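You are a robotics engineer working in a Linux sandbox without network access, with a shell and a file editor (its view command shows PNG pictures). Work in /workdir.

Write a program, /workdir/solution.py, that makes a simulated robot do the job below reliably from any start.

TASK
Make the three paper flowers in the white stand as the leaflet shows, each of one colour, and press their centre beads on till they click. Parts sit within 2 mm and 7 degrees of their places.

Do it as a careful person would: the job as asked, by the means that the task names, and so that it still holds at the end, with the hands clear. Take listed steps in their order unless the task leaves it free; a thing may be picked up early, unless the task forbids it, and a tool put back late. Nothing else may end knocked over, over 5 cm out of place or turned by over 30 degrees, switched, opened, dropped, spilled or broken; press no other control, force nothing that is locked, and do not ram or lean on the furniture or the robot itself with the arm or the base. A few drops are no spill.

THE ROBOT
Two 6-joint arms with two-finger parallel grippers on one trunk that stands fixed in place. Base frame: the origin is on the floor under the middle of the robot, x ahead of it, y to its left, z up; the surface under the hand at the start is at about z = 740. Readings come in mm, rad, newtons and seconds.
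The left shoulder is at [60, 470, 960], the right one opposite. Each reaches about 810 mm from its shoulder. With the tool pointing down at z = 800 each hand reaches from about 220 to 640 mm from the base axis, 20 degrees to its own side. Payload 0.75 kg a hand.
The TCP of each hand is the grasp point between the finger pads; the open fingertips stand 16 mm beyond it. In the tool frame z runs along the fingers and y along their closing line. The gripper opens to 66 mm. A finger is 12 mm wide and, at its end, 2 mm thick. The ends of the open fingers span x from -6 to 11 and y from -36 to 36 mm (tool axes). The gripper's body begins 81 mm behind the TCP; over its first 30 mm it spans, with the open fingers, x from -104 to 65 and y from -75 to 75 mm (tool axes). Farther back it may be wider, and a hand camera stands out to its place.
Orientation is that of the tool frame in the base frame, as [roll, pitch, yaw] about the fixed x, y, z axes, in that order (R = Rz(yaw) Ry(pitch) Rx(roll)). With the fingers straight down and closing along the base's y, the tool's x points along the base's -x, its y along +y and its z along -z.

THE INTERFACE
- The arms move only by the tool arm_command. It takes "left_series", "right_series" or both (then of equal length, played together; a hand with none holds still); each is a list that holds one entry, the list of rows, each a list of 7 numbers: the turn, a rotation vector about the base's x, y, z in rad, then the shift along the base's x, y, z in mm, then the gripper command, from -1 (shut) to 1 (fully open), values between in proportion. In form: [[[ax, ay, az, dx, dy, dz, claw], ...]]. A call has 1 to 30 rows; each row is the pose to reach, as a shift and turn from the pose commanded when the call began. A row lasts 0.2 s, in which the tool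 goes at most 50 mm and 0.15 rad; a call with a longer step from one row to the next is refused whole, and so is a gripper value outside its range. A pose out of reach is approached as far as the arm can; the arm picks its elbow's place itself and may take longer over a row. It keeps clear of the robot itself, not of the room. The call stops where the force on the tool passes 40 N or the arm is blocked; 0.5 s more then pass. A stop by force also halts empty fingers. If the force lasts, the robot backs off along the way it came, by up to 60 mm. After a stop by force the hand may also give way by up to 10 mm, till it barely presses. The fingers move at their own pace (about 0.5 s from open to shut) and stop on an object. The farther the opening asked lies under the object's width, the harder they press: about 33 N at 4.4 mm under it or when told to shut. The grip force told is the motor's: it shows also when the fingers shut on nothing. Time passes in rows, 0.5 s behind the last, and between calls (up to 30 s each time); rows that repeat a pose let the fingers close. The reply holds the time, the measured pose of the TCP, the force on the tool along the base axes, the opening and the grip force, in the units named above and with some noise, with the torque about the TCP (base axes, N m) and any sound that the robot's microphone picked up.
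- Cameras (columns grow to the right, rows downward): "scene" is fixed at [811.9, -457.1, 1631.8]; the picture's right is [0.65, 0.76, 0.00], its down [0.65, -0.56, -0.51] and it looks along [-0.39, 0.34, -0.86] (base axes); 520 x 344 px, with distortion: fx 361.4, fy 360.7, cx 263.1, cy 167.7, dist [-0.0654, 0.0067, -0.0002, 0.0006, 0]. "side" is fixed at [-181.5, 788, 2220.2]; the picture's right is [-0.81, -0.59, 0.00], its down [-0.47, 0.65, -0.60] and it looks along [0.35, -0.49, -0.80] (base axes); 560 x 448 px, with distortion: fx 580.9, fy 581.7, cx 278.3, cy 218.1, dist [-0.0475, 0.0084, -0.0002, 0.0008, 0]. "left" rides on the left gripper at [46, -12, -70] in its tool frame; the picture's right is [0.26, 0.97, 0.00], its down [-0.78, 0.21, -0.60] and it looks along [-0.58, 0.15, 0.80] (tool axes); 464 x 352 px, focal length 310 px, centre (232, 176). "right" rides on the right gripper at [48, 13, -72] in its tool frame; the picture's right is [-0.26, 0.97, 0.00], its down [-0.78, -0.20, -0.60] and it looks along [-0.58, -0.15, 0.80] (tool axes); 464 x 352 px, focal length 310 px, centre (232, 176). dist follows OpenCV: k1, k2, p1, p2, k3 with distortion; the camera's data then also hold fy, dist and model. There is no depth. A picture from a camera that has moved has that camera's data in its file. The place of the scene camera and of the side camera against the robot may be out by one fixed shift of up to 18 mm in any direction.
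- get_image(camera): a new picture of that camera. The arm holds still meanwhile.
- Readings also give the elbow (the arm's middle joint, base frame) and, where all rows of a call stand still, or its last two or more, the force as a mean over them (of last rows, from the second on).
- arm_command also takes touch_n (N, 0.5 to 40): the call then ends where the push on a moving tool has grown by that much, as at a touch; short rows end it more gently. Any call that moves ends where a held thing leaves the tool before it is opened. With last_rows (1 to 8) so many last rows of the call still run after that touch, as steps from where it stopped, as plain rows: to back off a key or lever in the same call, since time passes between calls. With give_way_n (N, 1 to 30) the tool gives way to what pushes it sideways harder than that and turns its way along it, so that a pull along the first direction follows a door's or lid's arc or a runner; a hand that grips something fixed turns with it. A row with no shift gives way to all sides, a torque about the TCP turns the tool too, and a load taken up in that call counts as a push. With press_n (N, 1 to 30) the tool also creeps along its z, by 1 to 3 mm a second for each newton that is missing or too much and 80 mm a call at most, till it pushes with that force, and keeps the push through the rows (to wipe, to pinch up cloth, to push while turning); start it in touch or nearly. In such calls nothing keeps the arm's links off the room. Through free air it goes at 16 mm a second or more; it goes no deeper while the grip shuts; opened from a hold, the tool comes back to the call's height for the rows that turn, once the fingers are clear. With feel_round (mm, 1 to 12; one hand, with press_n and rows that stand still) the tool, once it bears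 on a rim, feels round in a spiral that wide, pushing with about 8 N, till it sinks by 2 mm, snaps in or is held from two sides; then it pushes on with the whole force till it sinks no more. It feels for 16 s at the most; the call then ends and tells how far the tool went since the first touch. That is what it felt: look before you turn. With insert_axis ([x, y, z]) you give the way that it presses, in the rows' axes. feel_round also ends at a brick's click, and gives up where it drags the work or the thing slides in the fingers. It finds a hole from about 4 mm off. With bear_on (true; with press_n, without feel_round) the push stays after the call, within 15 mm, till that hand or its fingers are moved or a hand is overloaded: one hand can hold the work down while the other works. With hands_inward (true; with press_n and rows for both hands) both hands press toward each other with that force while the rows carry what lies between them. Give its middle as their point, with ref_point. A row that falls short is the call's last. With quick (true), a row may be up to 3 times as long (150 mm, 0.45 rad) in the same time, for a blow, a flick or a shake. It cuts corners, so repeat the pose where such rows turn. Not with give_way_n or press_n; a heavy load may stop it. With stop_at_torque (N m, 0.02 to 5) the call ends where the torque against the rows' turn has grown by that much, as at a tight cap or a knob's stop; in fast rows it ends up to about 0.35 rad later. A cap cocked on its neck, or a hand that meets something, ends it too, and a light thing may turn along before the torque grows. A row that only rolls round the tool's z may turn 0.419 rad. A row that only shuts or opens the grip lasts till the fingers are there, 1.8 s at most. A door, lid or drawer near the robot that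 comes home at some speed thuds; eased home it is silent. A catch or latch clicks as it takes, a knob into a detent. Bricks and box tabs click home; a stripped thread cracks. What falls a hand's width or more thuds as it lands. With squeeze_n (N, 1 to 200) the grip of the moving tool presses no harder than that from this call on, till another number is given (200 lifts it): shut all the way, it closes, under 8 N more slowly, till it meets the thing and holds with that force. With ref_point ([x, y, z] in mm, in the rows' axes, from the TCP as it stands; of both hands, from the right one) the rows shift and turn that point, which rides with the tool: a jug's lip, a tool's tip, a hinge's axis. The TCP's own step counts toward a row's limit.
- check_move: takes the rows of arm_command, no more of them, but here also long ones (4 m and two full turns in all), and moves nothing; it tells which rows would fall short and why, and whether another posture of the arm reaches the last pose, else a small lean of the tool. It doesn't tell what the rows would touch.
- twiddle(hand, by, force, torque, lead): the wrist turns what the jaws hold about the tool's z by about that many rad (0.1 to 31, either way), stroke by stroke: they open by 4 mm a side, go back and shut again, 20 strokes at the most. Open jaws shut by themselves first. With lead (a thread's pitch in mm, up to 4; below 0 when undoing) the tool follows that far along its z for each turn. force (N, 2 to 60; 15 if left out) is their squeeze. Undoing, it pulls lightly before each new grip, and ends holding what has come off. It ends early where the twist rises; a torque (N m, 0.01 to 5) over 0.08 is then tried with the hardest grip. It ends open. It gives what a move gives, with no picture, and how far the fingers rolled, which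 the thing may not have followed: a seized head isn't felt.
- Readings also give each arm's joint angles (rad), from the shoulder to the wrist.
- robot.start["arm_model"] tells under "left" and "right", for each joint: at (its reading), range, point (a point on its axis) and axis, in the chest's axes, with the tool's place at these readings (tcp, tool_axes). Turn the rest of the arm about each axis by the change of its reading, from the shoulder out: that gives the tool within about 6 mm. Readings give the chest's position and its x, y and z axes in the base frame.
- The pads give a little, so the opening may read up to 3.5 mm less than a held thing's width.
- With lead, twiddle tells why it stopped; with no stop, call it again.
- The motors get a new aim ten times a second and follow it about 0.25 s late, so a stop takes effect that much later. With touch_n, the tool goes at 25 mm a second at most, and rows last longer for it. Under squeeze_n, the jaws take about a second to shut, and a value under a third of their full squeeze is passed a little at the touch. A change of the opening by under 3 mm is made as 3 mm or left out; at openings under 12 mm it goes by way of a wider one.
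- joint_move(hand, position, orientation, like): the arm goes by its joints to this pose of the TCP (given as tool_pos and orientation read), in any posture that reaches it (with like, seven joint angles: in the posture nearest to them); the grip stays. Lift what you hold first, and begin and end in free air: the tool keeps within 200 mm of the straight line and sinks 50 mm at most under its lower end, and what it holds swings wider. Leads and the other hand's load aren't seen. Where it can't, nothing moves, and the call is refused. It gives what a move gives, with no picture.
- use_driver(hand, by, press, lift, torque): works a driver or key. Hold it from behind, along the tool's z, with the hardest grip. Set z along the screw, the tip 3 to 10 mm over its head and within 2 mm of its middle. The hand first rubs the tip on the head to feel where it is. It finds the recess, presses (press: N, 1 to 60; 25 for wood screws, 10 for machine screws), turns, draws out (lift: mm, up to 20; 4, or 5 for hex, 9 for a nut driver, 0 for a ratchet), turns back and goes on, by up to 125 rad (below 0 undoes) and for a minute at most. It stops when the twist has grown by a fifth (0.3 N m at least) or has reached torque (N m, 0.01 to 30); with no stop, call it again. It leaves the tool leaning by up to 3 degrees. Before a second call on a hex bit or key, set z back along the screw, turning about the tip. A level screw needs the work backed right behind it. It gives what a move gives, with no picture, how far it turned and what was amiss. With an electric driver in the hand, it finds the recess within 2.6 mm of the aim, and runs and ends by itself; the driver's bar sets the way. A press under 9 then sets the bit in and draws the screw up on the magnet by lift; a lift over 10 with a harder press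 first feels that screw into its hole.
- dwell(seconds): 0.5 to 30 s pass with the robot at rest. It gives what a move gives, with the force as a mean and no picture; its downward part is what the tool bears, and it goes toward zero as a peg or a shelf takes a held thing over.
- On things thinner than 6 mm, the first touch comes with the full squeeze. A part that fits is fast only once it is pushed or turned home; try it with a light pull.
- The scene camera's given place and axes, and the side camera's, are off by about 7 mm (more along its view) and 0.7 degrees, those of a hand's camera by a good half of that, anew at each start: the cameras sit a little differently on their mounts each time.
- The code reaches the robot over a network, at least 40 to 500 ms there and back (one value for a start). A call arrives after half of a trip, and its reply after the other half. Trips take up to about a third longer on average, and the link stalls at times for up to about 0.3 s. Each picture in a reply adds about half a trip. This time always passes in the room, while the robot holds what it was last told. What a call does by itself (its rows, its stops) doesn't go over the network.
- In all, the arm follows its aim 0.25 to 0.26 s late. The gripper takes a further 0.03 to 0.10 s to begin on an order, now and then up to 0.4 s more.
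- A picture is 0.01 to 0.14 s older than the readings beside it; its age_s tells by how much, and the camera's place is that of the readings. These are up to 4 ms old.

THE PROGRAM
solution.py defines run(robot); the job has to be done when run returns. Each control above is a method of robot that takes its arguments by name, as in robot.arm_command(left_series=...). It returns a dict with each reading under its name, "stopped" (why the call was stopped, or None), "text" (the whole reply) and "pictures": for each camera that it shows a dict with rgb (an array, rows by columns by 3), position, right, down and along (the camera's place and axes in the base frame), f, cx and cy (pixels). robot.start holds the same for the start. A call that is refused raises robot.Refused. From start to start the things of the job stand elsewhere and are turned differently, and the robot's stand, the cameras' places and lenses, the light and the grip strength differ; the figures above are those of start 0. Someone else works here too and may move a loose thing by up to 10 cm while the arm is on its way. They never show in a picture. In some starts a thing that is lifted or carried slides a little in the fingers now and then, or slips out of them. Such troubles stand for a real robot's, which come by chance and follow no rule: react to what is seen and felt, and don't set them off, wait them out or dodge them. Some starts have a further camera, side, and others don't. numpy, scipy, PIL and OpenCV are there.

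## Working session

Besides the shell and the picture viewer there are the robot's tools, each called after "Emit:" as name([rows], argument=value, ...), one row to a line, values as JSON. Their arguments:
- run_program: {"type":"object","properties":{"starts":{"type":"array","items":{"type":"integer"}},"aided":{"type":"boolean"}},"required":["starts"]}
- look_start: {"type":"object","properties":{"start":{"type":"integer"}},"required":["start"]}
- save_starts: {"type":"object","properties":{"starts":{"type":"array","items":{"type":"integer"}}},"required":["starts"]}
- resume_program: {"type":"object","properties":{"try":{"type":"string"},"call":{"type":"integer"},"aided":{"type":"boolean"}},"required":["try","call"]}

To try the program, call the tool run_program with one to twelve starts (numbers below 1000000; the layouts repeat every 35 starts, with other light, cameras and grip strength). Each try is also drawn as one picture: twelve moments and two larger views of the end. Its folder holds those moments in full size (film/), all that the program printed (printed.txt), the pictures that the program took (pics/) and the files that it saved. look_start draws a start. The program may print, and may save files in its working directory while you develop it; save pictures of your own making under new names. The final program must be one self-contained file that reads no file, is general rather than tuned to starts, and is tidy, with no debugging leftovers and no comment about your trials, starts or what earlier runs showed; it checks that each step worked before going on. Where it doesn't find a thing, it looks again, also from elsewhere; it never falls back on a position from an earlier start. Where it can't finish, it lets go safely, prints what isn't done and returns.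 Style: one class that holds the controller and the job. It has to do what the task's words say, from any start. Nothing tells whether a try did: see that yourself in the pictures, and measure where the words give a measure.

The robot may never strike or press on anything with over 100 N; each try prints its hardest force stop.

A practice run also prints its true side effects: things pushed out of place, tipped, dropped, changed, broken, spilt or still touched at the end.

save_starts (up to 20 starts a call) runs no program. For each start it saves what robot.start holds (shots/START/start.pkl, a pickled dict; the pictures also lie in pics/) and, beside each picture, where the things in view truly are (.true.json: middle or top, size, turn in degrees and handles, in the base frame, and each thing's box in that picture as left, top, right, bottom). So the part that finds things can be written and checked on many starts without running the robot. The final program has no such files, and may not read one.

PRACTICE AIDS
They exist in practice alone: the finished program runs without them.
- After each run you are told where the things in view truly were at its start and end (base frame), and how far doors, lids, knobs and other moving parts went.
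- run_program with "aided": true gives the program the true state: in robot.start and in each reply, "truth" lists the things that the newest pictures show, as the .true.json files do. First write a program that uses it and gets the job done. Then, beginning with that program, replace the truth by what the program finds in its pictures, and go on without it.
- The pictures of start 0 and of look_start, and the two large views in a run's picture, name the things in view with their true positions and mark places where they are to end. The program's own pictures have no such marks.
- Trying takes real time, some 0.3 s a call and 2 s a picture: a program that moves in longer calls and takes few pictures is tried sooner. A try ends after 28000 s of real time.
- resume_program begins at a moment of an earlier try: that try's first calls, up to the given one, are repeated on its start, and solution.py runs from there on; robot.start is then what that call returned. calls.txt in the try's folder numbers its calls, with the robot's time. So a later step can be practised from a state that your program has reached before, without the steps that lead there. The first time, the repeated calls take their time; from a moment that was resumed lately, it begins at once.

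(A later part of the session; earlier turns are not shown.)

```bash
cd /workdir && cat dev/fake.py && cat dev/off.py && cat dev/rec.py
```

```text
"""A kinematic stand-in for the robot with drawn pictures, to catch bugs in the flow. usage: fake.py start seed mishap_rate"""
exec(open('/workdir/dev/off.py').read())
import copy
RGB={'purple':(.55,.42,.78),'pink':(.95,.55,.7),'yellow':(.95,.82,.3),'green':(.3,.45,.25),'brown':(.36,.24,.17)}
PIN=make_shape([rings((2.5,100),(2.5,125.3),(1.8,126))]); HOLE=make_shape([ring(4.1,-1),ring(4.1,-1.1)][:1]+[rings((4.1,-1),(4.1,-1.1))]); SINK=make_shape([rings((4.9,0),(4.9,-.1))])
class Fake:
    class Refused(Exception): pass
    def __init__(s,F,seed,rate):
        s.F=F; s.rng=np.random.default_rng(seed); s.rate=rate; s.aim={h:a.aim for h,a in F.arms.items()}; s.q={h:a.joints for h,a in F.arms.items()}; s.w={h:66. for h in SIDES}; s.t=0
        s.parts=[Record(kind=p.kind,colour=p.colour,pose=shifted(p.pose,s.rng.normal(size=3)*[.7,.7,0]),placed=False) for p in F.parts]; s.stand=shifted(F.stand.pose,[1.5,-1,0]); s.held={h:None for h in SIDES}; s.start=s.rep(); s.worst=[]
    def tool(s,h): return s.F.tool_pose(h,s.q[h])
    def rep(s,stopped=None,text=''):
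        r={'stopped':stopped,'text':text+(stopped or ''),'clock':s.t}
        for h in SIDES:
            T=forward(h,s.q[h]); r[h+'_tool_pos']=list(T[:3,3]); r[h+'_joint angles']=joint_readings(h,s.q[h]); r[h+'_grip_width']=s.w[h]; r[h+'_ft_force']=[0,0,0]
        return r
    def near_axis(s,p):
        for c,x,d in FLOWERS:
            foot=s.stand@frame([x,0,-d])
            if length((p.pose-foot)[:2,3])<3 and p.pose[2,2]>.95: return foot
    def drop(s,h,slip=False):
        p=s.held[h][0]; s.held[h]=None; foot=s.near_axis(p); sh=SHAPES[p.kind]
        if not slip and p.kind=='card' and length((p.pose-s.stand)[:3,3])<9: print('   FAKE card',_p(invert(s.stand)@p.pose)); p.pose=s.stand@frame([0,float(os.environ.get('CARD',0)),-3]); p.placed=True
        elif not slip and foot is not None and p.pose[2,3]<foot[2,3]+(126 if p.kind!='stem' else 35):
            print('   FAKE on',p.kind,_p(invert(foot)@p.pose)); p.pose=frame(apply(foot,(STACK[p.kind][0]+(p.kind=='bead')*UNCLICKED*(not getattr(p,'snap',0)))*UP),rotation(2,heading(p.pose[:,0]))); p.placed=p.kind!='stem'
        else:
            c=apply(p.pose,sh.centre)+(s.rng.normal(size=3)*25 if slip else 0)
            while slip and (s.F.floor_under(c,sh.size/2)==STAND_Z or on_grid(s.F.plain,c[None])[0]<sh.radius): c=c+s.rng.normal(size=3)*15*[1,1,0]; c[:2]=np.clip(c[:2],[300,-400],[650,400])
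            side=p.kind=='stem' or p.kind=='bead' and (p.pose[2,2]<.8 or slip)
            p.pose=resting(sh,c,side_axes(p.kind,s.rng.uniform(0,6.3) if slip else heading(p.pose[:,2])) if side else rotation(2,heading(p.pose[:,0])),s.F.floor_under(c)); print('   FAKE fell',p.kind,_p(p.pose),'side' if side else '')
    def step(s,h,T,jm=False):
        c=inverse(h,T)
        if not(c[2]>0.1 and abs(c[5])<3.1 and c[1]<-.12 and c[4]<2.199): print('   FAKE limit',h,c)
        assert np.abs(c-inverse(h,s.aim[h])).max()<.8 or jm,(c,s.q[h])
        sag,fr=joint_loads(h,s.q[h]); q=after_friction(s.q[h],c,sag+np.outer([-1,1],fr),.2)[0]+s.rng.normal(size=6)*2e-4; s.aim[h]=T; text=''
        if s.held[h]:
            p,g=s.held[h]; pose=s.F.tool_pose(h,q)@g; foot=s.near_axis(p)
            if p.kind=='bead' and foot is not None and pose[2,3]<foot[2,3]+STACK['bead'][0]-.5 and p.pose[2,3]>foot[2,3]+110:
                if pose[2,3]<foot[2,3]+100 and not getattr(p,'snap',0): p.snap=1; return 'heard: snap'
                return ''
            p.pose=pose
        s.q[h]=q; return text
    def joint_move(s,hand,position,orientation,like): s.step(hand,frame(position,Rotation.from_euler('xyz',orientation).as_matrix()),True); s.t+=2; return s.rep()
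    def arm_command(s,**k):
        text=''
        for h in SIDES:
            if h+'_series' not in k: continue
            a=s.aim[h]; rows=k[h+'_series'][0]; assert 1<=len(rows)<=30
            for r in rows:
                T=frame(a[:3,3]+r[3:6],turn(r[:3])@a[:3,:3]); assert length((T-s.aim[h])[:3,3])<50 and length(turn_between(T,s.aim[h]))<.15,(length((T-s.aim[h])[:3,3]),length(turn_between(T,s.aim[h])))
                far=length((T-s.aim[h])[:3,3])>30; text+=s.step(h,T); w=(r[6]+1)*33; s.t+=.2; tool=s.tool(h)
                if s.held[h] and w>0: s.drop(h)
                if w==0 and not s.held[h] and s.w[h]>0:
                    for p in s.parts:
                        if (not p.placed or p.kind=='bead') and length(as_balls(p.kind,p.pose)[:,:3]-apply(tool,[3.6,0,11])).min()<(12 if p.kind in ROUND else 14): s.held[h]=(p,invert(tool)@p.pose)
                s.w[h]=GRASPS[s.held[h][0].kind].width-1 if s.held[h] else w
                B=np.concatenate([as_balls(p.kind,p.pose) for p in s.parts if not(s.held[h] and s.held[h][0] is p)]+[s.F.fixtures,as_balls('stand',s.stand)]); B=B[length(B[:,:3]-tool[:3,3])<250]
                if len(B):
                    gap=(hand_gap(apply(invert(tool),B[:,:3]),max(s.w[h],w))-B[:,3]); 
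                    if gap.min()<-2.5: print('   FAKE touch %.1f at'%gap.min(),B[np.argmin(gap)],_p(tool))
                if far and s.rng.random()<s.rate:
                    if s.held[h]: s.drop(h,True); s.w[h]=0; s.aim[h]=forward(h,s.q[h]); return s.rep('the held thing left the tool')
                    p=s.parts[s.rng.integers(19)]; d=s.rng.normal(size=3)*45*[1,1,0]
                    if not p.placed and p.kind not in('card','stem') and on_grid(s.F.plain,(p.pose[:3,3]+d)[None])[0]>SHAPES[p.kind].radius and s.F.floor_under(p.pose[:3,3]+d)==s.F.floor_under(p.pose[:3,3]): p.pose=shifted(p.pose,d); print('   FAKE moved',p.kind,p.colour,d)
        s.t+=.8; return s.rep(None,text)
    def get_image(s,camera):
        h=camera; tool=s.tool(h); shot=Record(pose=tool@s.F.arms[h].model.mount,focal=310.,centre=np.array([231.5,175.5]),image=np.zeros((352,464,3))); im=np.full((352,464,3),.62,np.float32)
        def draw(shape,pose,rgb):
            if apply(invert(shot.pose),apply(pose,shape.hull if hasattr(shape,'hull') else shape.points))[:,2].max()<20: return
            box=window(shot,apply(pose,shape.points),3)
            if min(box[2]-box[0],box[3]-box[1])<3: return
            a=render(shot,shape,pose,box,.6)[...,None]; c=crop(im,box); c[:]=c*(1-a)+a*rgb
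        draw(SHAPES['stand'],s.stand,(.95,.95,.95))
        for x in (-70,0,70): draw(SINK,s.stand@frame([x,0,-3]),(.8,.8,.8)); draw(HOLE,s.stand@frame([x,0,-3]),(.15,.15,.15))
        for b in s.F.blocks: draw(make_shape([b]),frame(),(.8,.63,.45))
        L=[(apply(p.pose,SHAPES[p.kind].centre)[2]+{"small":2,"bead":40}.get(p.kind,0),SHAPES[p.kind],p.pose,RGB[p.colour]) for p in s.parts]+[(apply(p.pose,[0,0,150])[2],PIN,p.pose,(.9,.78,.58)) for p in s.parts if p.kind=='stem']
        for z,sh,pose,c in sorted(L,key=lambda l:l[0]):
            if hasattr(sh,'hub') and z>830: draw(make_shape([rings((.62*sh.radius,3),(.62*sh.radius,3.1))]),pose,np.multiply(c,.3))
            draw(sh,pose,np.multiply(c,{28.:.72,21.5:.86}.get(getattr(sh,'radius',0),1)))
        draw(finger_shape(s.w[h]),tool,(.1,.1,.1)); s.t+=.3
        if s.held[h] and s.held[h][0].kind=='stem': draw(make_shape([rings((6,98),(7,100))]),s.held[h][0].pose,RGB['green']); draw(PIN,s.held[h][0].pose,(.9,.78,.58))
        return {'pictures':{h:dict(rgb=np.clip(im*s.F.arms[h].white+s.rng.normal(size=im.shape)*1.5,0,255).astype(np.uint8),f=310.,cx=232,cy=176)},'text':''}
st=int(sys.argv[1]); F=loadF(st,f'/workdir/states/S{st}.pkl'); [setattr(x,'image',x.image.astype(np.float32)) for x in F.overview+[a.shot for a in F.arms.values()]]; modern(F); K=Fake(F,int(sys.argv[2]),float(sys.argv[3])); F.robot=_Rec(K); F.take_readings(K.start)
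d=f'/workdir/runs/fake{st}'; os.makedirs(d,exist_ok=True); os.chdir(d); _work(F); print('placed',sum(p.placed for p in K.parts))
import sys,glob,pickle,time,json,os
os.environ['OMP_NUM_THREADS']='1'; os.environ['OPENBLAS_NUM_THREADS']='1'
_f='/tmp/all%d.py'%os.getuid(); _s=''.join(open(f).read() for f in sorted(glob.glob('/workdir/src/[a-y]*.py'))+['/workdir/dev/rec.py']); open(_f,'w').write(_s); exec(compile(_s,_f,'exec'))
sys.path.insert(0,'/workdir/dev'); from mont import mont; from plot import plot; from lay import layout
np.set_printoptions(precision=2,suppress=True,linewidth=220); cv2.setNumThreads(1)
def bgr(shot,g=0.8): return (np.clip(shot.image*0.85,0,1)**g*255).astype(np.uint8)[...,::-1].copy()
def outline(im,shot,shape,pose,col=(0,0,255),s=1):
    a=render(shot,shape,pose,(0,0,464,352),0.5); a=cv2.resize(a,None,fx=s,fy=s,interpolation=cv2.INTER_LINEAR)
    c,_=cv2.findContours((a>.5).astype(np.uint8),cv2.RETR_LIST,cv2.CHAIN_APPROX_NONE); cv2.drawContours(im,c,-1,col,1)
def loadF(st,path=None):
    F=Florist.__new__(Florist); F.__dict__=pickle.load(open(path or f'/tmp/F{st}.pkl','rb')); return F
def stateF(run,call='end'): return _restore('/workdir/runs/'+run,call)
class _Shots:
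    def __init__(s,S): s.S=S
    def __len__(s): return len(s.S)
    def __getitem__(s,i):
        x=Record(**vars(s.S[i])); x.masks={}
        if x.image.ndim<3: x.image=(cv2.imdecode(x.image,1)/x.white).astype(np.float32); x.clear=np.unpackbits(x.clear).reshape(352,464)>0
        else: x.image=x.image.astype(np.float32)
        return x
def shots_of(run): return _Shots(list(_seq(f'/workdir/runs/{run}/shots.seq')) if os.path.exists(f'/workdir/runs/{run}/shots.seq') else pickle.load(open(f'/workdir/runs/{run}/shots.pkl','rb')))
def log_of(run): return pickle.load(open(f'/workdir/runs/{run}/log.pkl','rb'))
def rectify(s,T,xr,yr,k=8,gamma=0.8):
    xs=np.arange(*xr,1/k); ys=np.arange(*yr,1/k); P=np.dstack([*np.meshgrid(xs,ys),np.zeros((len(ys),len(xs)))])
    px=project(s,apply(T,P)).astype(np.float32); return cv2.remap(bgr(s,gamma),px[...,0],px[...,1],cv2.INTER_CUBIC)
def newF(st):
    """the state after the survey of one of the recorded starts, in the present form"""
    G=loadF(st,f'/workdir/states/G{st}.pkl'); F=Florist(Record(start=pickle.load(open(f'/workdir/shots/{st}/start.pkl','rb'))))
    F.overview=G.overview
    for h,a in F.arms.items():
        for k in ('mount','white','aim','grip','synced','parked','errors','model','joints','opening'): setattr(a,k,getattr(G.arms[h],k))
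        a.shot=[s for s in F.overview if s.side==h][-1]
    F.reply=G.reply; F.rounds=1; F.find_furniture(); F.stand.pose=G.stand.pose; F.stand.sure=True
    if F.stand.pose[1,0]<0: F.stand.pose=F.stand.pose@frame(axes=rotation(2,np.pi))
    F.spot_parts(F.parts,F.overview); F.robot=None
    return F

def modern(F):
    F.clicks=0; F.cardboard=grow(blur(votes(F.overview,"wood",TABLE_Z),8)>0.45,5); F.furnish()
    F.__dict__.pop('laid',None)
    for p in F.parts: p.placed=p.placed or None; p.clicked=False; p.miss=0.0; p.misses=0
    F.steps=[Record(kind=k,flower=f,patience=PATIENCE) for k,f in [("card",None),*((k,f) for k in STACK for f in F.flowers)]]
    return F
def loadS(st):
    F=loadF(st,f'/workdir/states/S{st}.pkl')
    for x in F.overview+[a.shot for a in F.arms.values()]: x.image=x.image.astype(np.float32)
    modern(F); F.plain=plainness(F.overview,F.cardboard)
    return F
def old(F):
    F.clicks=0; F.cardboard=grow(blur(votes(F.overview,"wood",TABLE_Z),8)>0.45,5); F.furnish(); return F

import pickle as _pickle, time as _time, sys as _sys, traceback as _tb
np.set_printoptions(suppress=True,linewidth=200)
_LIMIT=2200
class _Rec:
    def __init__(s,r,first=0): s._r=r; s.start=r.start; s.Refused=r.Refused; s.log=[]; s.notes=[]; s.pics=0; s.shots=open('shots.seq','wb'); s.marks=open('marks.seq','wb'); s.t0=_time.time(); s.first=first
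    def n(s): return s.first+len(s.log)
    def __getattr__(s,n):
        f=getattr(s._r,n)
        def g(**k):
            try: r=f(**k)
            except s.Refused as e: s.log.append((n,k,str(e))); print('REFUSED',n,e); raise
            s.log.append((n,k,{a:b for a,b in r.items() if a!='pictures'}))
            if n!='get_image':
                for l in r['text'].split('\n'):
                    if l.strip() and not l.startswith(('left_','right_','chest','clock','taken','truth')) and 'allow a turn' not in l: print('  [%d]'%s.n(),l[:160])
            return r
        return g
def _light(s): return Record(**{**{k:v for k,v in vars(s).items() if k!='logs'},'image':s.image.astype(np.float16),'masks':{}})
def _snapshot(F):
    d=dict(F.__dict__); d['robot']=None; d['overview']=[1]; d['reply']=None; d['plain']=None if F.plain is None else F.plain.astype(np.uint8)
    keep={h:a.shot for h,a in F.arms.items()}
    for a in F.arms.values(): a.shot=a.shot and Record(**{**{k:v for k,v in vars(a.shot).items() if k!='logs'},'image':np.zeros((1,1,3)),'masks':{},'clear':np.packbits(a.shot.clear)})
    b=_pickle.dumps(d)
    for h,a in F.arms.items(): a.shot=keep[h]
    return b
def _seq(path):
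    f=open(path,'rb')
    while True:
        try: yield _pickle.load(f)
        except Exception: return
def _restore(folder,call):
    import os
    marks=dict(_seq(folder+'/marks.seq')) if os.path.exists(folder+'/marks.seq') else _pickle.load(open(folder+'/marks.pkl','rb'))
    F=Florist.__new__(Florist); base=_pickle.load(open(folder+'/base.pkl','rb')); F.__dict__=_pickle.loads(marks[call]); F.overview=base[0]
    F.plain=base[1] if F.plain is None else F.plain.astype(np.float32)
    for s in F.overview+[a.shot for a in F.arms.values()]:
        s.image=s.image.astype(np.float32)
        if s.clear.ndim==1: s.clear=np.unpackbits(s.clear).reshape(352,464)>0; s.image=np.zeros((352,464,3),np.float32)
    return F
def _resume(robot,folder,call):
    F=_restore('/workdir/runs/'+folder,call); F.robot=_Rec(robot,call); F.take_readings(robot.start); return F
def _save(F):
    r=F.robot
    _pickle.dump(([_light(s) for s in F.overview],F.plain),open('base.pkl','wb')); _pickle.dump(('end',_snapshot(F)),r.marks); r.marks.close(); r.shots.close()
    _pickle.dump((None,r.log,r.notes),open('log.pkl','wb'))
    print('calls',r.n(),'pics',r.pics,'clock',F.reply['clock'],'real s',round(_time.time()-r.t0),'cpu',round(_time.process_time()),'MB',__import__('resource').getrusage(0).ru_maxrss//1024)
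def _p(T):
    return '%s tilt %.1f az %.0f yaw %.1f'%(T[:3,3].round(1).tolist(),np.degrees(np.arccos(np.clip(abs(T[2,2]),0,1))),np.degrees(heading(T[:,2])),np.degrees(heading(T[:,0])))
_look=Florist.look
def _look2(self,side):
    s=_look(self,side); r=self.robot; s.call=r.n(); h=self.arms[side].held
    im=cv2.imencode('.png',np.clip(s.image*self.arms[side].white+.5,0,255).astype(np.uint8))[1]
    by=_sys._getframe(1).f_code.co_name; r.pics+=1
    _pickle.dump(Record(**{**vars(s),'image':im,'white':self.arms[side].white,'clear':np.packbits(s.clear),'masks':{},'held':h and (h.part.kind,h.part.colour,h.pose.copy()),'by':by}),r.shots)
    print('   pic %d call %d %s %s'%(r.pics-1,s.call,side,by)) if by!='look_round' else None
    return s
Florist.look=_look2
_advance=Florist.advance
def _advance2(self,kind,flower):
    if self.reply['clock']>_LIMIT: raise TimeoutError('dev limit')
    r=self.robot; _pickle.dump((r.n(),_snapshot(self)),r.marks); print('== call %d t %.0f %s %s'%(r.n(),self.reply['clock'],kind,flower and flower.colour))
    return _advance(self,kind,flower)
Florist.advance=_advance2
_glide=Florist.glide
def _glide2(self,side,goal,point=FINGERTIPS,pace=8.0,rest=1,force=None):
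    a=self.arms[side]; j0=a.joints; aim0=a.aim; m0=apply(self.tool_pose(side),point)-apply(goal,point); _glide(self,side,goal,point,pace,rest,force)
    self.robot.notes.append(dict(call=self.robot.n(),side=side,m0=m0,m1=apply(self.tool_pose(side),point)-apply(goal,point),rest=rest,force=force,j0=j0,j1=a.joints,aim0=aim0,aim=a.aim,goal=goal,point=point))
Florist.glide=_glide2
def _work(F):
    """runs the job with the printout in a file, and shows only its essentials"""
    out=_sys.stdout; _sys.stdout=open('trace.txt','w',buffering=1)
    try: F.work()
    except Exception: _tb.print_exc(file=_sys.stdout)
    finally:
        _save(F); _sys.stdout.close(); _sys.stdout=out
        L=open('trace.txt').read().split('\n'); T=[l[:110] for l in L if l.startswith(('Trouble','A ','The three','calls','Traceback'))]+[l for l in L if l.startswith('Not done')][:1]
        print('\n'.join(T[-5:]))
```

```bash
cd /workdir && cat src/i_skills.py
```

```text
    # ------------------------------------------------------------ handling

    def shut(self, side, squeeze):
        self.set_opening(side, 0)
        self.send(side, [self.arms[side].aim] * 2, squeeze_n=squeeze)

    def grips(self, side):
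        """Whether the shut fingers stand as far apart as their part is wide."""
        arm = self.arms[side]
        return max(0.8 * arm.held.width - 4, 2) < arm.opening < arm.held.width + 4

    def open_to(self, side, opening):
        """Moves the fingers gently to an opening."""
        arm = self.arms[side]
        self.set_opening(side, opening)
        self.send(side, [arm.aim] * 3, squeeze_n=5)
        if arm.opening < opening - 1.5:
            print('blocked', opening, arm.opening)  # DEBUG

    def let_go(self, side, pose, gap=12.0):
        """Opens the fingers by a gap and notes the pose that the part should drop into."""
        arm = self.arms[side]
        part, arm.held = arm.held.part, None
        part.pose = pose
        if part.kind == "bead":
            self.shut(side, 4)
        self.open_to(side, min(GRASPS[part.kind].width + gap, OPEN))

    def free_view(self, side, opening):
        """The pixels of a hand's picture that the fingers leave free at an opening."""
        return self.past_fingers(Record(**{**vars(self.arms[side].shot), "opening": opening}))

    def seen_from(self, side, poses, points):
        """Where points would lie in the hand's picture at other poses of the tool."""
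        shot = self.arms[side].shot
        return project(shot, apply(shot.tool @ invert(poses), points))

    def check_place(self, part, shot):
        """Corrects a loose part's pose from a close picture, and makes sure that it lies about as expected."""
        shape, before = SHAPES[part.kind], part.pose
        top = find_pin(shot, apply(before, STEM * UP), 6) if part.kind == "stem" and before[2, 2] > 0.5 else None
        if top is not None:
            part.sure, pose = True, frame(top - STEM * UP)
        else:
            view = self.clear_for(stalk_view(shot, before) if part.kind == "stem" else shot, part, lowest(shape, before) + 3)
            pose, miss = refit(part.kind, part.colour, before, [view], 4)
            agrees = length(apply(pose, shape.hull) - apply(before, shape.hull)).max() < 4
            part.sure, pose = miss < FAIR_MISS[part.kind] + 0.15 * agrees, self.settled(part.kind, pose)
            part.sure &= lowest(shape, pose) > TABLE_Z - 5
            print('check', part.kind, _p(before), '->', _p(pose), round(float(miss), 3))  # DEBUG
        if part.sure:
            part.pose = pose
        if not part.sure or length(apply(pose, shape.hull) - apply(before, shape.hull)).max() > 9:
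            raise RuntimeError(f"the {NAMES[part.kind]} isn't where it was")

    def ease_up(self, side):
        """Lifts the fingertips just off what they bear on, so that they can close."""
        print('ease', self.arms[side].opening)  # DEBUG
        self.glide(side, shifted(self.tool_pose(side), 0.8 * UP), force=np.zeros(3))

    def pick(self, part, plan):
        """Takes a part up, with a last look at it from just above."""
        side, table = plan.side, GRASPS[part.kind]
        arm, tool = self.arms[side], part.pose @ plan.grasp
        body, (width, gape) = apply(part.pose, SHAPES[part.kind].hull), span(part.kind, part.pose, plan.slack)
        above = shifted(tool, max(45, body[:, 2].max() + 18 - apply(tool, FINGERTIPS)[2]) * UP)
        opening = OPEN if self.room(side, above[None], OPEN, self.obstacles())[0] > 12 else gape
        in_view = sample(self.free_view(side, opening), self.seen_from(side, above, body)).mean() > 0.6
        in_view = part.kind == "stem" or (looks_down(tool) and (in_view or part.kind == "card"))
        if not in_view:
            self.check_place(part, next(self.views_of(body, 140, 1), arm.shot))
        self.set_opening(side, opening)
        self.travel(side, above)
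        if in_view:
            self.check_place(part, self.look(side))
        tool, part.sure = part.pose @ plan.grasp, False
        if opening > gape + 3:
            self.open_to(side, gape)
        self.set_opening(side, gape)
        near = length(self.steer(side, shifted(tool, 14 * UP), within=(1.5, 2.0), tries=2, pace=12.0)) < 7
        if not near or length(miss := self.steer(side, tool, tries=3, pace=6.0)) > 3.5:
            raise RuntimeError(f"the fingers don't get round the {NAMES[part.kind]}")
        if miss[2] > 1:
            self.ease_up(side)
        self.shut(side, table.squeeze)
        if arm.opening > width + 0.5:
            self.ease_up(side)
            self.shut(side, table.squeeze)
        off = invert(self.tool_pose(side)) @ tool
        centred = frame(apply(off, FINGERTIPS) * [1, 0, 1], turn(turn_between(frame(), off) * [0, 1, 0])) @ frame(-FINGERTIPS)
        arm.held = Record(part=part, pose=centred @ invert(plan.grasp), width=width, detours=plan.detours, tries=0,
                          bound=None)
        print('shut', part.kind, side, arm.opening, 'miss', miss.round(1), _p(tool))  # DEBUG
        if not self.grips(side):
            self.let_go(side, part.pose)
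            raise RuntimeError(f"the fingers missed the {NAMES[part.kind]}")
        self.rise(side, 45 if part.kind == "stem" else 35, pace=6.0)
        self.fit_load(self.look(side))
        part.misses = 0

    def past_load(self, shot):
        """The picture without what the hand holds."""
        held = self.arms[shot.side].held
        if not held:
            return shot
        shape = SHAPES[held.part.kind]
        return without(shot, apply(shot.tool @ held.pose, shape.hull + 1.5 * np.sign(shape.hull - shape.centre)))

    def fit_load(self, shot):
        """Finds how the part lies in the hand; returns whether the picture showed that well."""
        held = self.arms[shot.side].held
        part, pose = held.part, shot.tool @ held.pose
        if not self.grips(shot.side):
            raise RuntimeError(f"the {NAMES[part.kind]} has slipped from the fingers")
        if part.kind == "stem":
            seen = find_held_stem(shot, pose) if held.pose[0, 2] > 0.3 else None
            print('load stem', None if seen is None else ((seen - pose)[:3, 3].round(1), np.degrees(turn_between(pose, seen)).round(1)), shot.opening)  # DEBUG
            held.pose = held.pose if seen is None else invert(shot.tool) @ seen
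            return seen is not None
        view = self.alone(shot, part)
        if shown(view, SHAPES[part.kind], pose) < 0.15:
            print('load hidden')  # DEBUG
            return False
        pose, miss = refit(part.kind, part.colour, pose, [view])
        print('load', part.kind, 'moved', (pose - shot.tool @ held.pose)[:3, 3].round(1), 'turn', np.degrees(turn_between(shot.tool @ held.pose, pose)).round(1), 'miss %.3f shown %.2f' % (miss, shown(view, SHAPES[part.kind], pose)), shot.opening)  # DEBUG
        if miss < FAIR_MISS[part.kind] + 0.1:
            held.pose = invert(shot.tool) @ pose
        return miss < FAIR_MISS[part.kind]

    def peek(self, side, pose, points, other=None):
        """A picture of some points past the hand's load, from near a pose, with little behind the load that looks like it.

        Given another picture, it is taken from a different direction than that one.
        """
        arm = self.arms[side]
        beside = self.past_load(arm.shot).clear
        shifts = np.concatenate([ring(radius, lift, count=16) for radius in range(0, 121, 8) for lift in (0, 15, 35)])
        free = grow(np.pad(beside, 1), -9)[1:-1, 1:-1]
        shifts = shifts[sample(free, self.seen_from(side, shifted(pose, shifts), points)).all(-1)]
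        poses, eye = shifted(pose, shifts), arm.model.mount[:3, 3]
        ways = unit(points.mean(0) - apply(poses, eye))
        costs = length(shifts) / 50 + 3 * length(ways[:, :2]) + 0.3 * strain(self.joints_for(side, poses), 1.0)
        for part in self.lookalikes(arm.held.part):
            pixels = self.seen_from(side, poses, as_balls(part.kind, part.pose)[:, :3])
            costs += np.minimum(0.15 * sample(grow(arm.shot.clear & ~beside, 6), pixels).sum(-1), 1.5)
        if other:
            costs -= 9 * np.minimum(length(ways - unit(points.mean(0) - other.pose[:3, 3])), 0.45)
        obstacles = self.obstacles()
        for k in np.argsort(costs)[:np.isfinite(costs).sum()]:
            if self.room(side, poses[k:k + 1], arm.opening, obstacles)[0] > 6:
                self.travel(side, poses[k])
                return self.look(side)
        return None

    def sight(self, side, pose, finder, guess, reach):
        """Finds a hole or a pin past the hand's load, and checks the load too; None if there is no view of it."""
        shot = None
        for _ in range(3):
            shot = self.peek(side, pose, guess + ring(reach, 0), shot)
            if shot is None:
                return None
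            self.fit_load(shot)
            spot = finder(self.past_load(shot), guess, reach)
            if spot is not None:
                print('sight', (spot - guess).round(1))  # DEBUG
                return spot
        self.stand.sure = False
        raise RuntimeError("the stand isn't where it was")

    def tool_for(self, side, kind, flower):
        """The tool's pose in the frame of the held part's place, chosen anew if the part has turned in the fingers."""
        held = self.arms[side].held
        goal = self.release_pose(kind, flower)
        tools, costs = self.give_costs(side, held.part, invert(held.pose)[None], goal, slack=1.0)
        costs = costs[0] + 0.1 * length(self.joints_for(side, tools[0]) - self.arms[side].joints)
        if costs.min() == np.inf:
            held.tries = TRIES_PER_GRASP
            raise RuntimeError(f"the {NAMES[kind]} sits badly in the fingers")
        return shifted(tools[0, np.argmin(costs)], -goal[:3, 3])

    def line_up(self, side, flower, finder, guess, reach, height):
        """Finds a hole or pin from a height over it; returns it and the tool's pose with the held part's foot there."""
        kind = self.arms[side].held.part.kind
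        for _ in range(2):
            planned = self.tool_for(side, kind, flower)
            guess = self.sight(side, shifted(planned, guess + height * UP), finder, guess, reach)
            if guess is None:
                raise RuntimeError(f"there is no view past the {NAMES[kind]}")
            tool = self.tool_for(side, kind, flower)
            if length(turn_between(planned, tool)) < 0.12:
                break
        return guess, shifted(tool, guess)

    def upright_at(self, side, spot):
        """The tool's pose, turned as little as can be, with the held part upright and its foot at a spot."""
        grasp = self.arms[side].held.pose
        axes = (self.tool_pose(side) @ grasp)[:3, :3]
        return frame(spot, turn(np.cross(axes[:, 2], UP)) @ axes) @ invert(grasp)

    def post_watcher(self, side, hole, tried):
        """Brings the other hand, if it can, to where it sees the held stem over a hole from a side not yet tried."""
        watcher, arm, tool = OTHER[side], self.arms[side], self.tool_pose(side)
        busy = arm_balls(side, arm.joints)
        obstacles = np.r_[self.obstacles(), busy, busy + [0, 0, 60, 0]]
        poses, costs = map(np.concatenate, zip(*(
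            self.viewpoints(watcher, hole + np.outer([0, 25, 50], UP), distance, SIDEWAYS, obstacles) for distance in (200, 260, 320))))
        ways = (hole - apply(poses, self.arms[watcher].model.mount[:3, 3])) * [1, 1, 0]
        costs += length(ways) / 100 + 8 * (unit(ways) @ unit(np.cross(tool[:3, 1], UP))) ** 2
        for part in self.lookalikes(arm.held.part):
            if part.kind == "stem" and length((part.pose[:3, 3] - hole)[:2]) < 2.5 * PITCH:
                costs += 2 * (np.abs(np.cross(unit(ways), part.pose[:3, 3] - hole)[:, 2]) < 20)
        for way in tried:
            costs += 4 * (unit(ways) @ way > 0.97)
        if not len(costs):
            return False
        tried.append(unit(ways)[np.argmin(costs)])
        print('watcher', _p(poses[np.argmin(costs)]), costs.min().round(1), ways[np.argmin(costs)].round())  # DEBUG
        self.set_opening(watcher, OPEN)
        self.travel(watcher, poses[np.argmin(costs)], alone=False)
        return True

    def watch_stem(self, side, hole):
        """Corrects the held stem's swing, which its own hand can't see; returns whether the other hand's picture showed it."""
        held, tool, shot = self.arms[side].held, self.tool_pose(side), self.look(OTHER[side])
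        pose = tool @ held.pose
        seen = find_card_hole(without(shot, apply(pose, rings((4.5, 0), (4.5, 60)))), hole, 7, 0.27)
        if seen is None:
            return False
        shot.pose = shifted(shot.pose, hole - seen)
        way = unit(np.cross(tool[:3, 1], UP))
        swing = find_swing(shot, pose, way)
        print('watch', (seen - hole).round(1), way.round(2), (pose[:3, 3] - hole).round(1))  # DEBUG
        if swing is not None:
            held.pose = invert(tool) @ frame(pose[:3, 3] + swing * way, turn(np.cross(way, UP) * swing / SHOULDER_Z) @ pose[:3, :3])
        return swing is not None

    def lower(self, side, tool, heights, contact):
        """Brings the held part down in exact steps toward a pose of the tool; under a height it may be touching.

        It gives up where the part is held up. Returns by how much the tool is still too high.
        """
        foot = self.arms[side].held.pose[:3, 3]
        for height in heights:
            if height > contact:
                self.steer(side, shifted(tool, height * UP), foot, (0.55, 1.3))
            else:
                self.glide(side, shifted(tool, height * UP), foot, force=np.zeros(3))
            place = apply(self.tool_pose(side), foot) - apply(tool, foot)
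            print('  lowered', round(height, 1), (place - height * UP).round(1))  # DEBUG
            if height <= contact and place[2] > height + 3.5:
                break
        return place[2] - heights[-1]

    def jiggle(self, side):
        """Circles and bobs the hand a little, so that a part that bears on a hole's rim finds the hole."""
        aim = self.arms[side].aim
        circle = np.r_[ring(2.5, 0, count=4), ring(4.5, 0, count=6)]
        self.send(side, [shifted(aim, shift + rise * UP) for shift in circle for rise in (4, 4, -3, -3)] + [aim])

    def went_in(self, side, left):
        """Whether the held part came down freely, without being pushed up or over in the fingers."""
        held, shot = self.arms[side].held, self.look(side)
        before = held.pose
        if not self.fit_load(shot):
            held.pose = before
        change = shot.tool @ held.pose @ invert(before) @ invert(shot.tool)
        middle = apply(shot.tool @ before, SHAPES[held.part.kind].centre)
        return left + (apply(change, middle) - middle)[2] < 3 and change[2, 2] > 0.985

    def draw(self, side, pose, shift):
        """Bears lightly on a flat thing with shut fingertips, at a pose of the tool, and draws it along by a shift."""
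        self.set_opening(side, 0)
        self.travel(side, shifted(pose, 20 * UP))
        self.steer(side, shifted(pose, 3 * UP), CORNER, (2.0, 1.5), 2)
        self.glide(side, shifted(pose, -1.5 * UP), CORNER, 3.0, force=-NUDGE * UP)
        start = self.tool_pose(side)
        for drag in (0.4, 0.7, 1.0):
            self.glide(side, shifted(start, shift), CORNER, max(1.5, length(shift) / 12), force=NUDGE * (drag * unit(shift) - UP))
            gone = apply(self.tool_pose(side), CORNER) - apply(start, CORNER)
            print('nudge', side, shift.round(1), drag, gone.round(1), (apply(start, CORNER) - apply(pose, CORNER)).round(1))  # DEBUG
            if gone @ unit(shift) > 0.9 * length(shift) - 0.5:
                break
        self.glide(side, self.tool_pose(side), CORNER, force=-0.5 * NUDGE * UP)
        self.glide(side, shifted(self.tool_pose(side), 10 * UP), CORNER, 4.0, force=np.zeros(3))

    def nudge(self, spot, shift):
        """Draws a spot of the card along by a small shift."""
        axes, tilts = all_round(20, 30, 40, 50)
        poses = frame(spot, axes) @ frame(-CORNER)
        side, best = self.easiest([shifted(poses, 6 * UP)], tilts, 0, self.obstacles())
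        self.draw(side, poses[best], shift)

    def contacts(self, part, way):
        """How fingertips can move a loose part some way: each with the spots that they pass, whether they draw it, and a cost."""
        shape = SHAPES[part.kind]
        middle, body = apply(part.pose, shape.centre), as_balls(part.kind, part.pose)[:, :3]
        spots = middle + np.outer(np.linspace(((body - middle) @ way).min() - 13, SHOVE - shape.radius, 4), way)
        for rise, cost in ((-3, 0.0), (5, 1.0)):
            height = max(middle[2] + rise, self.floor_under(spots, 8).max() + 2.5)
            yield spots * [1, 1, 0] + height * UP, False, cost
        if part.kind not in ROUND and abs(part.pose[2, 2]) > 0.9:
            track = np.outer(np.linspace(0, SHOVE, 4), way)
            hub = apply(part.pose, np.outer([0, shape.hub], UP))
            yield hub[np.argmax(hub[:, 2])] + track, True, 0.5
            for petal in apply(part.pose, ring(0.75 * shape.radius, 0, count=6)):
                yield np.r_[petal[:2], self.floor_under(petal) + 2.5] + track, True, 3.0

    def shove_cost(self, part, way):
        """How poor it is to move a loose part some way: for what it passes, and for where it ends."""
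        obstacles, body = self.obstacles(but=part), as_balls(part.kind, part.pose)[:, :3]
        swept = np.concatenate([body + share * SHOVE * way for share in (0.33, 0.67, 1)])
        crowded = np.exp(np.clip(obstacles[:, 3] - cdist(swept, obstacles[:, :3]), -60, 0).max() / 4 + 3)
        step = self.floor_under(swept, 0).max() > self.floor_under(body, 0).max()
        cramped = max(SHAPES[part.kind].radius + 15 - on_grid(self.plain, body.mean(0, keepdims=True) + SHOVE * way)[0], 0) / 20
        return crowded + 8 * step + cramped + min(self.take_costs(part, shifted(part.pose, SHOVE * way), keep=6).min(), 7)

    def shove(self, part):
        """Pushes or draws a part that can't be grasped where it lies to a better place, with shut fingertips."""
        obstacles, body = self.obstacles(but=part), as_balls(part.kind, part.pose)
        part.sure, part.misses, best = False, 0, Record(cost=np.inf)
        if length(self.fixtures[:, :3] - part.pose[:3, 3]).min() < 5 or (part.kind == "stem" and part.pose[2, 2] > 0.9):
            return
        axes, tilts = all_round(12, 25, 37, 48)
        ways = ring(1, 0, count=16)
        for poor, way in sorted(zip((self.shove_cost(part, way) for way in ways), ways), key=lambda choice: choice[0]):
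            for (spots, draws, cost), side in product(self.contacts(part, way), SIDES):
                least = poor + cost + 1.5 * self.arms[side].parked
                if least < best.cost:
                    poses = frame(spots[:, None] + np.outer(5 * np.sin(tilts), UP), axes) @ frame([-3.6, 0, -TIP])
                    costs = (least + self.pose_costs(side, poses[0], 0, obstacles if draws else np.r_[obstacles, body], 25, 1.0)
                             + self.pose_costs(side, poses[1:], 0, obstacles, 25, 1.0).max(0))
                    if costs.min() < best.cost:
                        best = Record(cost=costs.min(), side=side, poses=poses[:, np.argmin(costs)], way=way, draws=draws)
        if best.cost == np.inf:
            raise RuntimeError(f"there is no way to push the {NAMES[part.kind]} free")
        print('shove', part.kind, best.side, best.way.round(2), best.draws, round(best.cost, 1), _p(best.poses[0]))  # DEBUG
        if best.draws:
            self.draw(best.side, best.poses[0], SHOVE * best.way)
        else:
            self.set_opening(best.side, 0)
            self.travel(best.side, shifted(best.poses[0], 25 * UP))
            if length(self.steer(best.side, best.poses[0], within=(2.0, 1.5), tries=2, pace=6.0)) > 5:
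                raise RuntimeError(f"the fingertips don't get behind the {NAMES[part.kind]}")
            self.glide(best.side, best.poses[-1], pace=5.0, force=np.zeros(3))
        part.pose = shifted(part.pose, SHOVE * best.way)
        part.pose[2, 3] += self.floor_under(part.pose[:3, 3]) - lowest(SHAPES[part.kind], part.pose)
        self.rise(best.side, 40)

    def take_hold(self, part, pose, goal):
        """Grips a part where it lies on its pin, so that it can be brought to a goal; returns the hand."""
        table = TWISTS[part.kind]
        grasps = (table.symmetry @ table.poses[:, None]).reshape(-1, 4, 4)
        side, best = self.easiest([pose @ grasps, goal @ grasps], np.repeat(table.costs, len(table.symmetry)), table.gape,
                                  self.obstacles_round(pose))
        grasp = grasps[best]
        self.set_opening(side, table.gape)
        self.travel(side, shifted(pose @ grasp, 40 * UP))
        tip = apply(pose, (STEM - STACK[part.kind][0]) * UP)
        if (top := find_pin(self.look(side), tip, 5)) is not None:
            pose = shifted(pose, top - tip)
        self.steer(side, shifted(pose @ grasp, 10 * UP), within=(1.0, 2.0), tries=3)
        for height in (0, -1.5, -3):
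            self.steer(side, shifted(pose @ grasp, height * UP), within=(0.9, 0.9), tries=3, pace=5.0)
            self.shut(side, table.squeeze)
            print('take hold', part.kind, side, (self.tool_pose(side) - pose @ grasp)[:3, 3].round(1), self.arms[side].opening)  # DEBUG
            if self.arms[side].opening > table.width - 2:
                self.arms[side].held = Record(part=part, pose=invert(self.tool_pose(side)) @ pose, width=table.width, bound=None)
                return side
            self.open_to(side, table.gape)
        raise RuntimeError(f"the fingers missed the {NAMES[part.kind]}")

    def put_down(self, side, flower):
        """Sets the held part down on the bare table, at the rest from which it gets on best."""
        held = self.arms[side].held
        part, best = held.part, Record(cost=np.inf)
        for detours in ([held.detours] if held.detours else []) + [None]:
            detours = detours or self.detours(part, flower, part.kind in ROUND)
            for rest, onward in zip(detours.rests, np.minimum(detours.onward, 50)):
                tools, costs = self.give_costs(side, part, invert(held.pose)[None], *release_at(part, rest), 0.4, 8)
                if costs.min() + onward < best.cost:
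                    best = Record(cost=costs.min() + onward, rest=rest, tool=tools[0, np.argmin(costs)])
            if best.cost < np.inf:
                break
        else:
            raise RuntimeError(f"there is no room to put the {NAMES[part.kind]} down")
        print('put down', _p(best.rest), _p(best.tool), round(best.cost, 1))  # DEBUG
        for each in self.flowers:
            if np.allclose(best.rest, self.seat("stem", each)):
                self.plant(side, each)
                part.sure = True
                return
        self.travel(side, shifted(best.tool, 16 * UP))
        self.steer(side, shifted(best.tool, 5 * UP), within=(3.0, 1.5), tries=2)
        self.steer(side, best.tool, within=(3.0, 1.0), tries=2, pace=3.0)
        part.sure = part.kind not in ROUND and (self.tool_pose(side) @ held.pose)[2, 2] > 0.85
        self.let_go(side, best.rest, 12 if part.sure or part.kind in ROUND else OPEN)
        self.rise(side, 35)

    def back_off(self):
        """After a mishap: lifts the working hand clear, and finds out whether it still holds its part."""
        for side, arm in self.arms.items():
            if arm.parked or not self.overview:
                continue
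            before = self.tool_pose(side)
            if before[2, 3] < 940:
                self.rise(side, 35)
            if arm.held:
                self.shut(side, GRASPS[arm.held.part.kind].squeeze)
            if arm.held and not self.grips(side):
                part, bound = arm.held.part, arm.held.bound
                place = apply(before @ arm.held.pose, SHAPES[part.kind].centre)
                print(f"A {NAMES[part.kind]} has left the hand.")
                self.let_go(side, None)
                part.sure, part.last = False, np.r_[place[:2], self.floor_under(place) + 8]
                if bound and length((place - bound.seat[:3, 3])[:2]) < 8:
                    part.pose, part.placed = bound.seat, bound.holder
```

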